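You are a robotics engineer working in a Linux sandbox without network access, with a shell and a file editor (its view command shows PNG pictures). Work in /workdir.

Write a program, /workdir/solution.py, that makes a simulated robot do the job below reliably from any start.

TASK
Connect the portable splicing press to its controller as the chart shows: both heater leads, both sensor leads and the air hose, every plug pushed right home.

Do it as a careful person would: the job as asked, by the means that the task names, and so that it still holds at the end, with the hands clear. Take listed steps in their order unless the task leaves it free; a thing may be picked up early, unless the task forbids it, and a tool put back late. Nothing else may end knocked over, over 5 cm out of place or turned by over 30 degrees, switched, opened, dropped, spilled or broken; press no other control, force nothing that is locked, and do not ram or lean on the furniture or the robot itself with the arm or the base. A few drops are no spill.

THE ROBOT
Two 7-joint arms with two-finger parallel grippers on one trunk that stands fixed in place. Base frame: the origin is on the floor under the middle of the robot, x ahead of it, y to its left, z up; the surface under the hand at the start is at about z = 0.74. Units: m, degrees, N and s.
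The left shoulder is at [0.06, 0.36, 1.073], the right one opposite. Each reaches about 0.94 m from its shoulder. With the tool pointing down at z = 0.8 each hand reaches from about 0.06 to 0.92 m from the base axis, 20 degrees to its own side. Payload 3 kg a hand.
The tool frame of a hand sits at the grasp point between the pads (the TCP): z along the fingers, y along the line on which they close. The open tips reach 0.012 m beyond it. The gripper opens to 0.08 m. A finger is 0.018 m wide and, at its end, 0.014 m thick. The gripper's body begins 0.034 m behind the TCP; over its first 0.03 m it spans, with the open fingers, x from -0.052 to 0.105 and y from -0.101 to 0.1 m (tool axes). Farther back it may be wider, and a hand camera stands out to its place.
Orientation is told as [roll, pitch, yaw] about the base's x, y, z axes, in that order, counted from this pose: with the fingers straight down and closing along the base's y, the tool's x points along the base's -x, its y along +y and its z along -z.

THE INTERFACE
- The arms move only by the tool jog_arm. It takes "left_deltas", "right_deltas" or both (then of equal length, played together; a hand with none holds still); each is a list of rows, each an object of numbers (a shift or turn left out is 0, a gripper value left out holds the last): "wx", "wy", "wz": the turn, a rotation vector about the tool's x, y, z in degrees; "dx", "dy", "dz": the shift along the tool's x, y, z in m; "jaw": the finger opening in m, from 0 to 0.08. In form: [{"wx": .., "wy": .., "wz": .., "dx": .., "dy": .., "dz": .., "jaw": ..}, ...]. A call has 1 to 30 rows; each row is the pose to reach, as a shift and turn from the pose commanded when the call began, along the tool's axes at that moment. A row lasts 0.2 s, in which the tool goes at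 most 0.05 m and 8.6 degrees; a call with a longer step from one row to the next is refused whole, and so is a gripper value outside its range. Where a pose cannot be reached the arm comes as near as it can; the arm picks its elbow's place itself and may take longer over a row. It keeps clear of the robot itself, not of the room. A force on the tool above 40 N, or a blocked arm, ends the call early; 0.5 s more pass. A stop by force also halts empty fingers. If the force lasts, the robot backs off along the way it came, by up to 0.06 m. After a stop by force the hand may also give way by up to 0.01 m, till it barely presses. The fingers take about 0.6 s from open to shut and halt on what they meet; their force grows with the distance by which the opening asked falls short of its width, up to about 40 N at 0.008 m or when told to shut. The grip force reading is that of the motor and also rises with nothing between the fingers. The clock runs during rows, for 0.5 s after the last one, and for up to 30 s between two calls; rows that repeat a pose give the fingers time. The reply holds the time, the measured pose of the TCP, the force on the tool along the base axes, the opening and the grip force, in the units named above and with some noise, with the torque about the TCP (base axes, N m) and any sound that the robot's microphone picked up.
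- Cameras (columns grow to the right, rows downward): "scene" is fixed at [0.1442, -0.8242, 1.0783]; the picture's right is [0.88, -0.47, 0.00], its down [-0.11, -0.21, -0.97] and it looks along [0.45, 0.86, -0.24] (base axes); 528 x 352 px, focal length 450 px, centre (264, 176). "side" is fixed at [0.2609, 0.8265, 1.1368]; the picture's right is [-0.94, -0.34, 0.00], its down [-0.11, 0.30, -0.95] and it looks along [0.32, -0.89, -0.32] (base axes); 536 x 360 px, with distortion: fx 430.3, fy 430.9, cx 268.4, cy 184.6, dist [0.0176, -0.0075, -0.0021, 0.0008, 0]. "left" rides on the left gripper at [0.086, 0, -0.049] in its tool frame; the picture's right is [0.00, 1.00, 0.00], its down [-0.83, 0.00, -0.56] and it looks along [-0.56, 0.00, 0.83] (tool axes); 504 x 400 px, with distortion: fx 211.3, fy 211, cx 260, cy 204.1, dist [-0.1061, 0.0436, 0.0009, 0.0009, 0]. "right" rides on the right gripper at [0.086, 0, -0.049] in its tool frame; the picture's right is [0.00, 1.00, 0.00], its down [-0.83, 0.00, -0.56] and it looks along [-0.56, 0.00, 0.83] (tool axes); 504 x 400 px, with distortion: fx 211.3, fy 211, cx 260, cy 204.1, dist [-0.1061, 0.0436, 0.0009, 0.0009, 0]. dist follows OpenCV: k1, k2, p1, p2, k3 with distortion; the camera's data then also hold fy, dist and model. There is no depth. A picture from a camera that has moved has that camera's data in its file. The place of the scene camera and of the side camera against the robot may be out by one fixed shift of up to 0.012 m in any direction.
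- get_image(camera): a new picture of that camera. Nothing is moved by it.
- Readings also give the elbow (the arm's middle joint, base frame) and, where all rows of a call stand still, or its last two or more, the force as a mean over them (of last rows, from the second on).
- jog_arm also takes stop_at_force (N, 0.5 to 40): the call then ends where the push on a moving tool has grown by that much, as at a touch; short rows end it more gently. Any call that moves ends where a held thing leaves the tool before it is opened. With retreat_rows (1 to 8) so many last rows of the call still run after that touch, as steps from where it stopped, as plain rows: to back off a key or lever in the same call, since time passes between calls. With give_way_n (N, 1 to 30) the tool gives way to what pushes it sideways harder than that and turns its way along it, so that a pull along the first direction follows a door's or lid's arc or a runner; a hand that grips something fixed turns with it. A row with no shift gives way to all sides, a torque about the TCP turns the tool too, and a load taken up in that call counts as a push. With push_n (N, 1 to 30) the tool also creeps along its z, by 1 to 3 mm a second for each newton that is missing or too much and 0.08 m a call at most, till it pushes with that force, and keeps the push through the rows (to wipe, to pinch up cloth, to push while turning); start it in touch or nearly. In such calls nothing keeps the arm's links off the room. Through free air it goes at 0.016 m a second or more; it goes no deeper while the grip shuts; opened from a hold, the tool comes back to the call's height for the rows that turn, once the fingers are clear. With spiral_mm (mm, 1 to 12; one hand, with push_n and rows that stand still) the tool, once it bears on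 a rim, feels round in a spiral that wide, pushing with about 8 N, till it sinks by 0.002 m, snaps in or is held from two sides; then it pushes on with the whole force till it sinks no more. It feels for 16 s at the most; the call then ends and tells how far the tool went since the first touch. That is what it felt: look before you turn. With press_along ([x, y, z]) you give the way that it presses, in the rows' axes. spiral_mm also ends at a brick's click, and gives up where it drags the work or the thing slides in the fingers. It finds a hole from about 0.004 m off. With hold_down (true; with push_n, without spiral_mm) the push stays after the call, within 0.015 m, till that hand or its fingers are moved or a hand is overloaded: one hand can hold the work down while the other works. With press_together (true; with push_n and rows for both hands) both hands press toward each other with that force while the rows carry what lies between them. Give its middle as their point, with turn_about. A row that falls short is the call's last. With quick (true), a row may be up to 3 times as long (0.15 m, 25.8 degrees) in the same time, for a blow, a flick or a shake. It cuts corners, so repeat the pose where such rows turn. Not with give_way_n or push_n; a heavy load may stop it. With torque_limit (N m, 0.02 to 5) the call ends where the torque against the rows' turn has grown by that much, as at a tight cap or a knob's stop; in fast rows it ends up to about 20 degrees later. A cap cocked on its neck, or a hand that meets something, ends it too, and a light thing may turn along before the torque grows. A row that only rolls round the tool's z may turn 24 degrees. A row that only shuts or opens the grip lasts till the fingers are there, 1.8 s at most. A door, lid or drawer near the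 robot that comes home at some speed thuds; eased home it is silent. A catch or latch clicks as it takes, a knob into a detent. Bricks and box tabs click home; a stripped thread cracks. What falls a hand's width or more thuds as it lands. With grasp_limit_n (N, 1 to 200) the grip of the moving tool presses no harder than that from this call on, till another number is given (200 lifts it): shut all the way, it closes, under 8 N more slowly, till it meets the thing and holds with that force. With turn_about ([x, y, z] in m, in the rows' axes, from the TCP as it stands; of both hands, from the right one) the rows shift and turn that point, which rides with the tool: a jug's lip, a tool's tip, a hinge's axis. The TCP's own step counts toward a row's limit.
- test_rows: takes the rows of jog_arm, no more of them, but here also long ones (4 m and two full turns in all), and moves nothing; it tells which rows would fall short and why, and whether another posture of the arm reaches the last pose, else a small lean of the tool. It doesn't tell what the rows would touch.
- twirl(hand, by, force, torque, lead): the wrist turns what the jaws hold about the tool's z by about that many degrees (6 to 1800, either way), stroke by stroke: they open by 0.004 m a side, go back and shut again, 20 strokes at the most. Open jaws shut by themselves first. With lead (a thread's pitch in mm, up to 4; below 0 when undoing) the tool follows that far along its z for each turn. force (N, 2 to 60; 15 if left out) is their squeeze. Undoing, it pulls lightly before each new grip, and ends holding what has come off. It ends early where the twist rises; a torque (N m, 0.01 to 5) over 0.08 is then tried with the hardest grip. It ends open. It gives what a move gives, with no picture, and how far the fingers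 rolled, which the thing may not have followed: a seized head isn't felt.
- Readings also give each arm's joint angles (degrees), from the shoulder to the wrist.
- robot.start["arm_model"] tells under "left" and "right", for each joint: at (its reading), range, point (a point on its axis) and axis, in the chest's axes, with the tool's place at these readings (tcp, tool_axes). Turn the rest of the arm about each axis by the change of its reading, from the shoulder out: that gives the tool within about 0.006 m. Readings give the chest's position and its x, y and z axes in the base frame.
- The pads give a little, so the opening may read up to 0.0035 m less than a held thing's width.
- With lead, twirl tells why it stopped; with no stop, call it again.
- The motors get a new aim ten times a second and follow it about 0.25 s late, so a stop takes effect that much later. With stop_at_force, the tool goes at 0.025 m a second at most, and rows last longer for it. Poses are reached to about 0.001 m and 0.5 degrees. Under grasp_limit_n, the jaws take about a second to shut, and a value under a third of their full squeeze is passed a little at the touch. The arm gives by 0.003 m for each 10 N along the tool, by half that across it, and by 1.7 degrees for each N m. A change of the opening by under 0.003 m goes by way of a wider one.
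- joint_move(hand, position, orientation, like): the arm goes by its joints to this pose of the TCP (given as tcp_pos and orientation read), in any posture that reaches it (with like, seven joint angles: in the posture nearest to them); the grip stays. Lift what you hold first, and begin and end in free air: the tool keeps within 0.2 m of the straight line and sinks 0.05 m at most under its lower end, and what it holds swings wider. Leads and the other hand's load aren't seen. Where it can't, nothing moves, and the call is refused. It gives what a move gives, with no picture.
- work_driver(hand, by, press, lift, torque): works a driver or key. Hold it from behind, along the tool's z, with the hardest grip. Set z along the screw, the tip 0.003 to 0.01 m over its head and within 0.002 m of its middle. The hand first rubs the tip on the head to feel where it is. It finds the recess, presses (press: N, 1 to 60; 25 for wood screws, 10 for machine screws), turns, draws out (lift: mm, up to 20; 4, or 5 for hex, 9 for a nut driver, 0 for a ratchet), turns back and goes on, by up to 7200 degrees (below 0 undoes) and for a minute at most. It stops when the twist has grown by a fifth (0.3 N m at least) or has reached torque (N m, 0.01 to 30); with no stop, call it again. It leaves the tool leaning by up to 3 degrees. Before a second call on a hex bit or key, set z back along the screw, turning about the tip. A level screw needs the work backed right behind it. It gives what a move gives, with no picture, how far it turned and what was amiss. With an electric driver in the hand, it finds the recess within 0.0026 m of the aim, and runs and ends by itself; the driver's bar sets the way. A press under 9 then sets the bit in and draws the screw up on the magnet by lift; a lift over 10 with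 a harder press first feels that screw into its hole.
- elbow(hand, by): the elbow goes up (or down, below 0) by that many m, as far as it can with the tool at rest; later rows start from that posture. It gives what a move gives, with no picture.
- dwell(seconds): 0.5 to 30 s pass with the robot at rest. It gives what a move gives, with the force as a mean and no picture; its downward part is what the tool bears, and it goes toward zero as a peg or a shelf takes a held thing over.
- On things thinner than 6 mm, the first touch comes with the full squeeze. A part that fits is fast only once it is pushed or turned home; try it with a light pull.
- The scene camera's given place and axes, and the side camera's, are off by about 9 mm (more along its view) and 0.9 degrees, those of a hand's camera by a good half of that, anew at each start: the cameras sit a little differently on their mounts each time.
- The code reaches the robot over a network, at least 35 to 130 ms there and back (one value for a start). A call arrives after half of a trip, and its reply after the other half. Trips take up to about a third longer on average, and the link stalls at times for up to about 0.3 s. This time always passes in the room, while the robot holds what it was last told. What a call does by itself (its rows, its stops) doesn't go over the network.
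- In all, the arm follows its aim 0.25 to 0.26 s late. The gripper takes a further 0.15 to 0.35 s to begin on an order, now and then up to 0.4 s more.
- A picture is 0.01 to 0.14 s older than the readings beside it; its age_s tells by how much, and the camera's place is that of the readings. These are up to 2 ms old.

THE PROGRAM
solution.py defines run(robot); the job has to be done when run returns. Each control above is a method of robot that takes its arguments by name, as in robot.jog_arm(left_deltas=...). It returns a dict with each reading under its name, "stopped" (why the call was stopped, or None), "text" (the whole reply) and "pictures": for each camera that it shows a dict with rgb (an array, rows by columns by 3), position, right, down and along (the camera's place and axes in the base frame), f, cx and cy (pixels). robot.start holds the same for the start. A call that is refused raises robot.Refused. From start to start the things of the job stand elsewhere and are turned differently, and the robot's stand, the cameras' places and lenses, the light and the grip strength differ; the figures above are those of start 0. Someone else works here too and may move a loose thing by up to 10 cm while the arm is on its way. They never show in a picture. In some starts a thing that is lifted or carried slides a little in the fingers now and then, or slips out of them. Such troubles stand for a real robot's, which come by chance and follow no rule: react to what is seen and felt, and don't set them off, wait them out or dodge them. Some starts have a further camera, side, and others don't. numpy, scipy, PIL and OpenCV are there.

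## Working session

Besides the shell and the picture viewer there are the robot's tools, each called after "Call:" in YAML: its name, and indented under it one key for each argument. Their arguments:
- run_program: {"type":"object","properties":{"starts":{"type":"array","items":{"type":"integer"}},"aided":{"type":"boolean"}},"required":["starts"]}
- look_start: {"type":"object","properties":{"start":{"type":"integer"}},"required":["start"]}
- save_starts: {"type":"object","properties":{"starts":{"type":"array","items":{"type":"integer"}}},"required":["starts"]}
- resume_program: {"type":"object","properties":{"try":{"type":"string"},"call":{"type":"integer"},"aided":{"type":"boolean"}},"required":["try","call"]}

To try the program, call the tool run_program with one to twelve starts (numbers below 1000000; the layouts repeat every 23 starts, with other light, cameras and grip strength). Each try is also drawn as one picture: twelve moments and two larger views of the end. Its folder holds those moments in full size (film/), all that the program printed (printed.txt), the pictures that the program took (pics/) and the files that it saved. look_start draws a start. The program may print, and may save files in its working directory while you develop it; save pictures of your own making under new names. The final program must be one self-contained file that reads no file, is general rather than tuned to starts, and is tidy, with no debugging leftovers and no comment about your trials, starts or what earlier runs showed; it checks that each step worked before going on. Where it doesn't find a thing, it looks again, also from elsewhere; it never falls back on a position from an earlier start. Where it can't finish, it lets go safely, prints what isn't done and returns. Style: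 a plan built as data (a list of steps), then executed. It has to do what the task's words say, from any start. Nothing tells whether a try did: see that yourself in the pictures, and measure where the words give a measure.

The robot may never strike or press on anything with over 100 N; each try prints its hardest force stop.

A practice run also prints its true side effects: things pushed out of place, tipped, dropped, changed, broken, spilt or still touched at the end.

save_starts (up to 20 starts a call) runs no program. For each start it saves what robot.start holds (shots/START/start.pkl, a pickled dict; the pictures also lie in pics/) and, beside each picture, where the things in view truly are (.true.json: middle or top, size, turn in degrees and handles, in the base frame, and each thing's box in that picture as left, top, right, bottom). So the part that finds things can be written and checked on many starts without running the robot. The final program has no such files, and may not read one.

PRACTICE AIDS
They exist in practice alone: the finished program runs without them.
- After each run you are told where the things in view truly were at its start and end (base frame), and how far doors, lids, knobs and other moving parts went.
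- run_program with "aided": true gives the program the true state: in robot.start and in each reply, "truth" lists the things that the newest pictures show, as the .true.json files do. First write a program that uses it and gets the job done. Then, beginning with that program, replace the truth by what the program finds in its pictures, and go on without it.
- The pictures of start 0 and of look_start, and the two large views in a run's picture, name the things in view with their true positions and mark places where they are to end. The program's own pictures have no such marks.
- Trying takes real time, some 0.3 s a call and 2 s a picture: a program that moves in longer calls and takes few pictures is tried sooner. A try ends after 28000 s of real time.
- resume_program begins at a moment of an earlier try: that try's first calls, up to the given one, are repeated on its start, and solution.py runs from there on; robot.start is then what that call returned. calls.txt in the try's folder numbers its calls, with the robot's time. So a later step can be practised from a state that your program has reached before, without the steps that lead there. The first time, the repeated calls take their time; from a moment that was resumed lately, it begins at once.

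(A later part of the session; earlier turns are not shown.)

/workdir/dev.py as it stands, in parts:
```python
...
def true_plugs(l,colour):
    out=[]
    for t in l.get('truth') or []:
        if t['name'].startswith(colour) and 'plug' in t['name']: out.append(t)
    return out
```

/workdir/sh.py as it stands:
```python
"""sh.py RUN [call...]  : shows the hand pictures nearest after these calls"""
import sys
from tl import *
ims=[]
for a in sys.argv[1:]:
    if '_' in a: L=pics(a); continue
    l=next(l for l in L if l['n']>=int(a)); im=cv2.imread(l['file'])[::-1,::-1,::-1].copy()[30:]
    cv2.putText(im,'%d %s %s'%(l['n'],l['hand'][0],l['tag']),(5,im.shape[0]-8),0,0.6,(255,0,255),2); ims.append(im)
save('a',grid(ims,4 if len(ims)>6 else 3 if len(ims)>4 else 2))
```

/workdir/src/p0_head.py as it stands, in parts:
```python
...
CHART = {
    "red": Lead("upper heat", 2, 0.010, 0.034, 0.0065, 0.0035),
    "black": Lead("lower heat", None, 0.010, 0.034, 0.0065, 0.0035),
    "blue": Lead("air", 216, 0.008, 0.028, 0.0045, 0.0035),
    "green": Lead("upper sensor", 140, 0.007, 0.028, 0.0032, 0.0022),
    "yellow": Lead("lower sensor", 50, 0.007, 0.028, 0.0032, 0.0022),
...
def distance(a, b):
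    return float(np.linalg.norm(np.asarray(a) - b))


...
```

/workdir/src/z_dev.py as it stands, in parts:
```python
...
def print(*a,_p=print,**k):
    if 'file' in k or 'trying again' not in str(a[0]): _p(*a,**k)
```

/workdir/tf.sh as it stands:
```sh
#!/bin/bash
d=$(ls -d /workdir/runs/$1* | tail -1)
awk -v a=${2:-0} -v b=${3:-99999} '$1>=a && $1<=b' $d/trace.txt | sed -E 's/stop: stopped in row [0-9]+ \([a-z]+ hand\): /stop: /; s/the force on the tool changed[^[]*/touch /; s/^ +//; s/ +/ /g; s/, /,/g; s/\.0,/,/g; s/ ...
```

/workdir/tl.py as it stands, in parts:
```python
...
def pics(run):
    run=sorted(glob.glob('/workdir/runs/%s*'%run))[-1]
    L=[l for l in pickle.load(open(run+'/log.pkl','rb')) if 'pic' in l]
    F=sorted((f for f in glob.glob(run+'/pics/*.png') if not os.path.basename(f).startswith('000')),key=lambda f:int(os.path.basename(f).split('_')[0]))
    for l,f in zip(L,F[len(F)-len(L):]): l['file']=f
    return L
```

View /workdir/v/a.png

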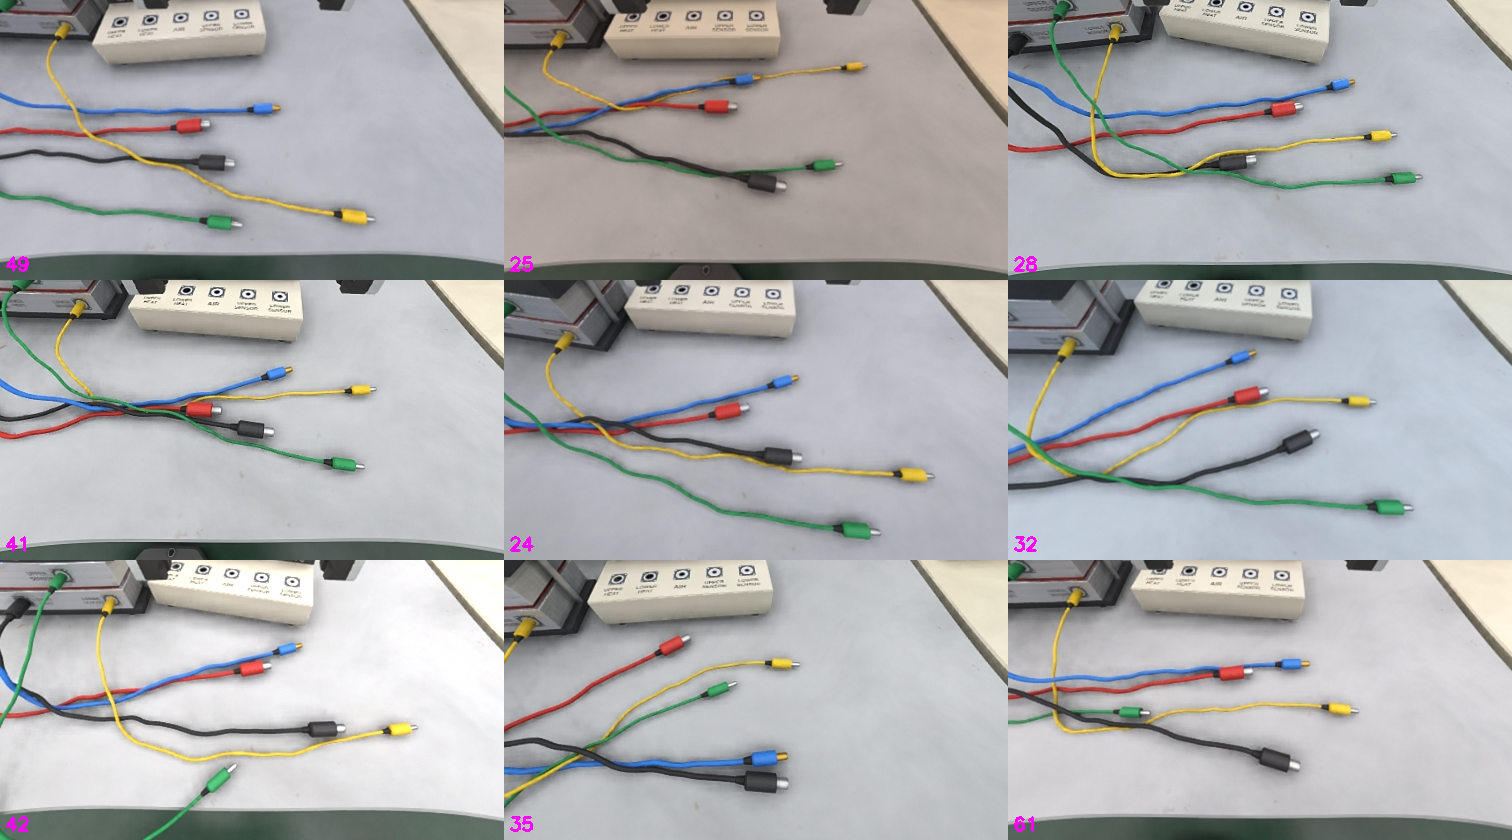

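```bash
cd /workdir && cat > t_mv.py <<'E'
"""t_mv.py RUN... : plugs that moved >4 cm while another was handled"""
from dev import *
for run in sys.argv[1:]:
    last={}; out=[]; cur=None
    for l in tl.pics(run):
        if l['tag'].split()[:1] in (['lifted'],['close'],['mouth']): cur=l['tag'].split()[1]
        for c in CHART:
            T=[np.array(t['centre']) for t in true_plugs(l,c)]
            if len(T)<2: continue
            for e in (0,1):
                if (c,e) in last and c!=cur and distance(last[c,e],T[e])>0.05: out.append('%d %s: %s%d>%s'%(l['n'],l['tag'][:10],c[:3],e,np.round((T[e]-[0,0,.74])*100).astype(int).tolist()))
                last[c,e]=T[e]
    print(run,'; '.join(out).replace(', ',',')[:700])
E
python t_mv.py 015_start{32,23,61,45,41,42,35,25}
```

```text
015_start32 232 mouth red: yel1>[75,-17,2]; 262 over: yel1>[68,-16,1]; 312 mouth blue: yel1>[78,-14,3]
015_start23 257 over: red1>[50,-15,1]; 257 over: gre1>[54,-33,1]; 257 over: yel1>[61,-34,1]; 276 mouth red: bla1>[70,-4,5]; 282 over: bla1>[82,-4,1]
015_start61 186 mouth yell: bla0>[69,22,1]; 186 mouth yell: bla1>[50,-23,1]; 192 over: bla0>[68,28,1]; 342 over: gre1>[51,-3,1]; 471 mouth red: blu1>[66,-10,5]
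015_start45 
015_start41 496 mouth blue: yel1>[58,-29,2]; 502 over: yel1>[46,-38,1]
015_start42 259 mouth blac: yel1>[73,-9,5]; 266 over: yel1>[73,-11,1]; 309 mouth blue: yel1>[74,-9,1]; 339 close gree: yel1>[60,-30,1]
015_start35 258 over: blu1>[50,-22,1]
015_start25 360 over: yel1>[60,-25,1]; 411 mouth blac: blu1>[53,-9,1]; 411 mouth blac: gre1>[53,-18,1]
```

```bash
cd /workdir && ./tf.sh 015_start62 44 62; echo; ./tf.sh 015_start41 28 60; ./tf.sh 015_start41 268 310;  ./tf.sh 015_start28 36 46; ./tf.sh 015_start24 36 70; ./tf.sh 015_start35 243 252; grep -h -B1 'fell short' runs/015_start{23,35,45}/trace.txt | cut -c1-150 | head; python - <<'E'
from dev import *
E
```

```text
46 57.4 picked firm=False w 14.5 [-13.6,0.8,4.6]
48 59.0 test: left  row 1,2 (row 1: the arm is stretched; short by 0.005 m and 0.0 degrees; no clear posture reaches the last pose
49 59.0 test: left  row 2 (row 2: the arm is stretched; short by 0.031 m and 0.0 degrees; no clear posture reaches the last pose f
50 59.0 test: left  row 2 (row 2: the arm is stretched; short by 0.023 m and 0.0 degrees; no clear posture reaches the last pose f
51 59.0 test: left  row 2 (row 2: the arm is stretched; short by 0.028 m and 0.0 degrees; no clear posture reaches the last pose f
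52 59.0 test: left  row 2 (row 2: the arm is stretched; short by 0.011 m and 0.0 degrees; no clear posture reaches the last pose f
56 67.8 stop: touch [] [0.8402,-0.0499,0.8643] [-1.4,0.5,-0.7]
57 69.8 stop: the force on the tool passed its limit at 40 N (the readings are from after the [] [0.8604,-0.0513,0.8634] [0.2,-0.1
57 69.8 tipped [0,-0,-1.0] [0.028,-0.002,-0.0]

28 39.3 STEP 4 connect press yellow
38 50.1 grip yellow [0.665,0.139] 53 PITCH -27 z-3 r2.2 face 15 skew -38 lean 30 jaw 43 cost 4.8 [(90,0)]
43 59.4 TROUBLE pick the fingers missed the yellow plug
47 67.1 joints: left [55,-12,-36,144,-10,46,26.0] -> [11,-9,7,144,2,45,16.0] 2.0s
55 72.0 grip yellow [0.631,0.166] 69 r7.0 face 15 skew -54 lean 30 jaw 73 cost 3.8 [(90,0)]
268 392.9 STEP 9 connect controller red
270 402.3 joints: left [-146,63,130,153,-43,81,14.0] -> [-26,-39,1,156,0,63,-25.0] 5.4s
279 410.9 grip red [0.496,-0.205] -92 r3.5 face -90 skew 2 lean 0 jaw 18 cost 8.6 [(90,0)]
284 420.2 stop: touch [] [0.4985,-0.1581,0.7587] [-0.9,-0.4,1.2]
284 420.2 TROUBLE pick the fingers did not get down round the red plug
288 428.9 joints: right [43,-15,-31,148,-11,46,20.0] -> [7,-13,5,148,2,45,10.0] 1.8s
296 435.3 grip red [0.496,-0.206] -89 r3.5 face -90 skew -1 lean 0 jaw 22 cost 9.6 [(90,0)]
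300 443.6 stop: touch [] [0.4853,-0.0798,0.7652] [-0.3,1.2,1.6]
300 443.6 TROUBLE pick the fingers did not get down round the red plug
304 456.4 joints: right [141,20,-128,147,22,48,-4.0] -> [8,-13,4,148,2,45,11.0] 4.9s
38 49.4 grip yellow [0.517,0.351] 92 firm r7.0 face 92 skew 0 lean 30 jaw 27 cost 1.9 [(90,0)]
43 58.8 stop: the force on the tool passed its limit at 40 N (the readings are from after the [] [0.5173,0.3396,0.7553] [0.7,0.3,0
45 61.3 picked firm=True w 12.6 [-17.7,-0.3,20.2]
46 61.3 lifted up/lat/fwd [3,-0,4.0] tilt 82
38 50.6 grip yellow [0.49,0.08] 86 firm r7.0 face 86 skew 0 lean 30 jaw 22 cost 2.2 [(90,0)]
43 60.4 stop: touch [] [0.4887,0.0686,0.7603] [-0.2,-0.7,2.5]
45 63.1 picked firm=False w 12.5 [-15.3,-0.4,25.3]
51 68.9 laid [0.478,0.076] face 80
53 77.7 joints: left [142,22,-126,147,24,48,-3.0] -> [9,-13,7,148,2,45,14.0] 4.7s
61 83.4 grip yellow [0.479,0.088] 81 firm r7.0 face 81 skew 0 lean 30 jaw 27 cost 0.0 [(90,0)]
66 93.3 stop: the force on the tool passed its limit at 40 N (the readings are from after the [] [0.4762,0.076,0.7553] [-0.3,0.2,0
68 96.3 picked firm=True w 12.7 [-18.4,-0.9,20.6]
69 96.3 lifted up/lat/fwd [1,-1,0.0] tilt 90
243 389.7 grip black [0.438,-0.283] -95 r10.0 face 0 skew -85 lean 0 jaw 80 cost 5.6 [(90,0)]
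248 397.5 stop: touch [] [0.4387,-0.2828,0.7587] [0.8,-0.3,3.3]
249 399.1 stop: the force on the tool passed its limit at 40 N (the readings are from after the [] [0.4406,-0.2824,0.7632] [-0.9,0
250 400.3 picked firm=False w 36.6 [4.1,-17.4,13.4]
 210  293.3 STEP 9 connect controller red
 211  294.7   TROUBLE travel the arm fell short of its goal
--
 459  651.6   TROUBLE pick the fingers missed the black plug
 462  659.2   TROUBLE travel the arm fell short of its goal
--
 315  502.1   insert False off(mm) lat/up/in [-0.8, 1.7, -33.4] w 14.4 q [51.0, 46.0, -36.0, 123.0, -3.0, -31.0, 35.0]
 318  503.7   TROUBLE travel the arm fell short of its goal
--
 254  338.0   TROUBLE choose_grip there is no room to grip the blue plug
```

```bash
cd /workdir && ./tf.sh 015_start35 286 318 150; ./tf.sh 015_start28 220 250 150; ./tf.sh 015_start62 365 440 150 | grep -v -e joints -e test: | head -30; ./tf.sh 015_start62 617 646 150; python sh.py 015_start35 297 303 015_start28 230 236 015_start62 380 388 625 633
```

```text
289 456.9 grip blue [0.496,-0.213] -67 firm r8.0 face 113 skew 0 lean -39 jaw 24 cost 1.5 [(90,0)]
296 469.1 picked firm=True w 14.6 [12.4,0.3,21.8]
297 469.1 lifted up/lat/fwd [0,0,1.0] tilt 90
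304 479.2 mouth up/lat/fwd [1,0,1.0] tilt 3
305 484.4 stop: it sank and bears again,or is held from two sides; the commanded pose is now t [] [0.7072,-0.1651,0.8312] [1.5,0.5,-0.3]
306 484.4 jam up/lat/fwd [1,-1,1.0] tilt 1
312 490.8 mouth up/lat/fwd [1,0,0.0] tilt 2
314 500.6 jam up/lat/fwd [0,-1,1.0] tilt 1
315 502.1 insert False off(mm) lat/up/in [-0.8,1.7,-33.4] w 14.4 q [51,46,-36,123,-3,-31,35.0]
318 503.7 TROUBLE travel the arm fell short of its goal
223 320.4 grip black [0.507,-0.058] -78 PITCH 7 z-4 firm r10.0 face 82 skew -20 lean -39 jaw 44 cost 3.9 [(90,0)]
230 331.7 picked firm=True w 19.3 [13.7,-0.5,22.1]
231 331.7 lifted up/lat/fwd [10,0,10.0] tilt 87
235 340.4 stop: touch [] [0.7448,-0.0171,0.8478] [1,-1.2,1.6]
236 340.4 mouth up/lat/fwd [10,-0,9.0] tilt 10
238 357.6 jam up/lat/fwd [13,0,10.0] tilt 0
240 360.1 stop: touch [] [0.7467,-0.0175,0.8473] [0,-0.5,0.0]
241 360.1 mouth up/lat/fwd [12,1,9.0] tilt 0
243 377.4 jam up/lat/fwd [14,-0,9.0] tilt 5
244 378.4 insert False off(mm) lat/up/in [-5.8,1.2,-33.6] w 18.6 q [74,66,-58,97,-38,3,106.0]
250 388.9 laid [0.469,-0.06] face 76
367 446.9 grip blue [0.573,0.154] 118 firm r8.0 face 98 skew -20 lean 30 jaw 40 cost 0.3 [(88,0)]
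374 458.0 picked firm=True w 14.6 [-17.7,0.3,18.6]
375 458.0 lifted up/lat/fwd [0,0,1.0] tilt 89
380 464.9 mouth up/lat/fwd [-0,0,-0.0] tilt 89
381 472.0 stop: it sank and bears again,or is held from two sides; the commanded pose is now th [] [0.7305,0.1736,0.8858] [0.1,-1.5,-0.9]
382 472.0 jam up/lat/fwd [0,-0,1.0] tilt 92
386 491.6 jam up/lat/fwd [-1,0,-0.0] tilt 94
391 496.6 mouth up/lat/fwd [0,0,0.0] tilt 93
392 503.2 stop: it sank and bears again,or is held from two sides; the commanded pose is now th [] [0.7302,0.1745,0.8857] [-1.7,-1.6,-0.8]
393 503.2 jam up/lat/fwd [-0,0,0.0] tilt 94
397 522.8 jam up/lat/fwd [-0,-0,0.0] tilt 96
398 524.4 insert False off(mm) lat/up/in [-2.4,-0.3,-35.6] w 14.3 q [56,36,-38,118,10,9,36.0]
402 530.0 stop: touch [] [0.5745,0.1732,0.7571] [2.6,-3.8,0.8]
404 532.5 laid [0.574,0.175] face 87
414 544.5 grip blue [0.573,0.177] 93 firm r8.0 face 93 skew 0 lean 30 jaw 29 cost 0.0 [(90,0)]
421 555.9 picked firm=True w 14.4 [-17.8,-0.3,19.3]
422 555.9 lifted up/lat/fwd [0,-1,-0.0] tilt 90
427 562.5 mouth up/lat/fwd [0,-1,0.0] tilt 92
428 566.9 stop: it sank and bears again,or is held from two sides; the commanded pose is now th [] [0.7296,0.1756,0.8839] [0.3,-0.7,-1.7]
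429 566.9 jam up/lat/fwd [1,-1,-1.0] tilt 98
433 586.6 jam up/lat/fwd [2,-1,-0.0] tilt 98
439 592.5 mouth up/lat/fwd [2,-0,-1.0] tilt 99
440 600.0 stop: it sank and bears again,or is held from two sides; the commanded pose is now th [] [0.7301,0.1749,0.8827] [-0.1,-0.9,-0.8]
617 901.8 grip red [0.616,-0.211] -92 PITCH 5 z1 firm r10.0 face 98 skew 10 lean -27 jaw 38 cost 0.2 [(95,2)]
624 913.8 picked firm=True w 18.8 [14.4,0.3,11.4]
625 913.8 lifted up/lat/fwd [0,-0,0.0] tilt 95
633 926.7 mouth up/lat/fwd [0,0,-0.0] tilt 1
635 939.4 jam up/lat/fwd [0,-0,0.0] tilt 1
641 945.2 mouth up/lat/fwd [1,-1,-0.0] tilt 0
643 954.8 jam up/lat/fwd [-0,-0,0.0] tilt 0
644 956.2 insert False off(mm) lat/up/in [-0.7,0.1,-35.6] w 18.8 q [-14,80,57,67,-160,21,103.0]
```

View /workdir/v/a.png

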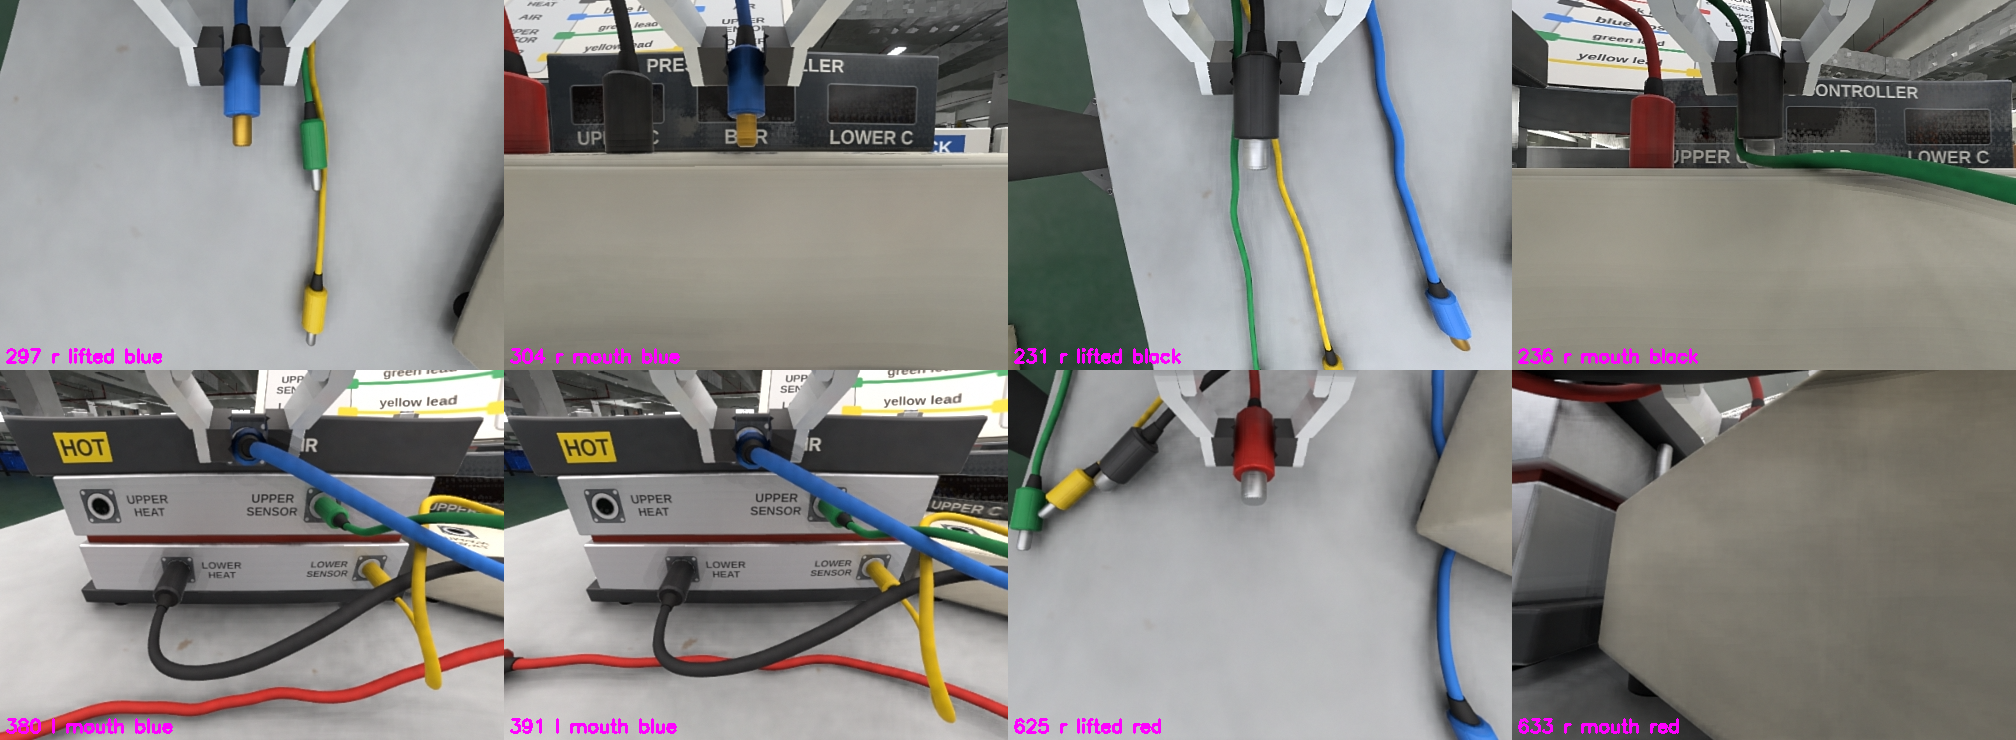

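```bash
cd /workdir; ls; wc -l src/*.py; cat src/p0_head.py
```

```text
a.py
ba0.py
cal0.pkl
cals.pkl
dev.py
ed.py
ikt.py
mk.py
mk_collect.py
mk_truth.py
pics
rs.sh
runs
sh.py
shots
solution.py
src
src_v12
start0
t_acc.py
t_b.py
t_b2.py
t_cal.py
t_inf.py
t_lay.py
t_mach.py
t_mv.py
t_off.py
t_plug.py
tf.sh
tl.py
tr.sh
truth_all.pkl
ts.py
v
   97 src/base.py
   16 src/e1.py
   23 src/e2.py
   32 src/e3.py
   36 src/e4.py
   45 src/e5.py
   29 src/e6.py
  228 src/p0_head.py
  194 src/p1_cam.py
  189 src/p2_plug.py
  159 src/p3_arm.py
  178 src/p4_plan.py
  417 src/p5_job.py
   43 src/x_collect.py
   86 src/z_dev.py
 1772 total
"""Connect the splicing press to its controller: five leads, ten plugs."""
import re
from dataclasses import dataclass, replace
from functools import lru_cache
from itertools import groupby, islice, product

import cv2
import numpy as np
from scipy.optimize import least_squares
from scipy.spatial.transform import Rotation

UP = np.array([0.0, 0.0, 1.0])
BENCH_Z = 0.74


# ---------------------------------------------------------------- the equipment

@dataclass(frozen=True)
class Lead:
    """A lead and the plug at either end of it; lengths in m."""
    socket: str
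    hue: float
    radius: float
    barrel: float
    pin_radius: float
    cord_radius: float


PIN, BOOT, CORD = 0.013, 0.010, 0.54

CHART = {
    "red": Lead("upper heat", 2, 0.010, 0.034, 0.0065, 0.0035),
    "black": Lead("lower heat", None, 0.010, 0.034, 0.0065, 0.0035),
    "blue": Lead("air", 216, 0.008, 0.028, 0.0045, 0.0035),
    "green": Lead("upper sensor", 140, 0.007, 0.028, 0.0032, 0.0022),
    "yellow": Lead("lower sensor", 50, 0.007, 0.028, 0.0032, 0.0022),
}

# A machine's frame: x away from the robot, y to the left, z up, origin on the bench under AIR.
SOCKETS = {
    "press": {"upper heat": (0, 0.105, 0.100), "lower heat": (0, 0.055, 0.045), "air": (0, 0, 0.140),
              "upper sensor": (0, -0.055, 0.100), "lower sensor": (0, -0.105, 0.045)},
    "controller": {"upper heat": (0, 0.104, 0.0618), "lower heat": (0, 0.052, 0.0618), "air": (0, 0, 0.0618),
                   "upper sensor": (0, -0.052, 0.0618), "lower sensor": (0, -0.104, 0.0618)},
}
INWARD = {"press": (1.0, 0, 0), "controller": (0, 0, -1.0)}
BLOCKS = {
    "press": [((0.0005, -0.150, 0), (0.121, 0.150, 0.157))],
    "controller": [((-0.048, -0.140, 0), (0.092, 0.140, 0.061)), ((0.053, -0.140, 0), (0.092, 0.140, 0.132))],
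}
HAND_FOR = {"press": "left", "controller": "right"}
OUTWARD = {"press": 1, "controller": -1}


# ---------------------------------------------------------------- geometry

def unit(v):
    v = np.asarray(v, float)
    return v / np.linalg.norm(v, axis=-1, keepdims=True)


def turn(degrees):
    """Rotation matrix of a rotation vector."""
    return Rotation.from_rotvec(np.asarray(degrees, float), degrees=True).as_matrix()


def turn_of(matrix):
    return Rotation.from_matrix(matrix).as_rotvec(degrees=True)


def axes(z, x):
    """Frame with this z axis and its x axis as near to x as can be."""
    z = unit(z)
    x = unit(np.asarray(x, float) - np.dot(x, z) * z)
    return np.column_stack([x, np.cross(z, x), z])


def heading(degrees):
    return np.array([np.cos(np.radians(degrees)), np.sin(np.radians(degrees)), 0.0])


def bearing(v):
    return float(np.degrees(np.arctan2(v[1], v[0])))


def distance(a, b):
    return float(np.linalg.norm(np.asarray(a) - b))


def wrapped(degrees, period=360):
    return (degrees + period / 2) % period - period / 2


def box_gaps(points, low, high):
    """Distance of points from an upright box, below zero inside it."""
    out = np.maximum(low - points, points - high)
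    return np.linalg.norm(np.maximum(out, 0), axis=-1) + np.minimum(out.max(axis=-1), 0)


@dataclass
class Pose:
    position: np.ndarray
    frame: np.ndarray

    def shifted(self, by):
        return Pose(self.position + by, self.frame)

    def raised_to(self, z):
        return self.shifted(UP * max(z - self.position[2], 0.0))

    def world(self, local):
        return np.asarray(local, float) @ self.frame.T + self.position

    def local(self, points):
        return (np.asarray(points) - self.position) @ self.frame

    def sees(self, other):
        """The other pose in this one's frame."""
        return Pose(self.local(other.position), self.frame.T @ other.frame)

    def carrying(self, held):
        """The tool pose that brings a thing, held so in the tool's frame, to this pose."""
        frame = self.frame @ held.frame.T
        return Pose(self.position - frame @ held.position, frame)

    def steps_to(self, other, shift, degrees):
        move, twist = other.position - self.position, turn_of(other.frame @ self.frame.T)
        count = int(max(1, np.ceil(np.linalg.norm(move) / shift), np.ceil(np.linalg.norm(twist) / degrees)))
        return [Pose(self.position + move * k / count, turn(twist * k / count) @ self.frame) for k in range(1, count + 1)]


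@dataclass
class Box:
    pose: Pose
    low: tuple
    high: tuple

    def gap(self, points):
        return box_gaps(self.pose.local(points), np.array(self.low), np.array(self.high))

    def corners(self):
        return self.pose.world(list(product(*zip(self.low, self.high))))

    def hides(self, eye, points):
        start = self.pose.local(eye)
        way = self.pose.local(points) - start + 1e-9
        a, b = (self.low - start) / way, (self.high - start) / way
        enters, leaves = np.minimum(a, b).max(axis=-1), np.maximum(a, b).min(axis=-1)
        return (enters < np.minimum(leaves, 1)) & (leaves > 0)


def standing(position, yaw):
    return Pose(np.asarray(position, float), turn(UP * yaw))


@dataclass
class Machine:
    name: str
    origin: np.ndarray
    yaw: float

    @property
    def pose(self):
        return standing(self.origin, self.yaw)

    @property
    def inward(self):
        return self.pose.frame @ INWARD[self.name]

    @property
    def middle(self):
        return np.mean([self.socket(colour) for colour in CHART], axis=0)

    def socket(self, colour):
        return self.pose.world(SOCKETS[self.name][CHART[colour].socket])

    def home(self, colour, roll):
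        """A plug's pose in its socket; the side that was its top looks up, or at the robot."""
        top = UP if self.name == "press" else -heading(self.yaw)
        return Pose(self.socket(colour), axes(self.inward, top) @ turn([0, 0, roll]))

    def seated_plug(self, colour):
        return Plug(colour, self.socket(colour) - self.inward * CHART[colour].barrel / 2, self.inward)

    def face_axes(self):
        left = heading(self.yaw + 90)
        return left, np.cross(self.inward, left)

    def boxes(self):
        return [Box(self.pose, low, high) for low, high in BLOCKS[self.name]]


@dataclass
class Plug:
    """The middle of a plug's barrel and the way its pin points; one not seen is inferred from its cord."""
    colour: str
    middle: np.ndarray
    axis: np.ndarray
    seen: bool = True

    @property
    def lead(self):
        return CHART[self.colour]

    @property
    def tip(self):
        return self.at(self.lead.barrel / 2 + PIN)

    @property
    def pose(self):
        """At the barrel's front, with z along the pin and x up."""
        return Pose(self.at(self.lead.barrel / 2), axes(self.axis, [0.001, 0, 1]))

    @property
    def tail(self):
        return self.at(-self.lead.barrel / 2 - BOOT)

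    def at(self, along):
        return self.middle + np.multiply.outer(along, self.axis)

    def box(self, margin):
        reach = self.lead.radius + margin
        return Box(self.pose, (-reach, -reach, -self.lead.barrel - BOOT - margin), (reach, reach, 0))

    def rims(self):
        angles = np.linspace(0, 2 * np.pi, 24, endpoint=False)
        circle = np.c_[np.cos(angles), np.sin(angles), 0 * angles] @ self.pose.frame.T * self.lead.radius
        return np.vstack([self.at(end * self.lead.barrel / 2) + circle for end in (-1, 1)])
```

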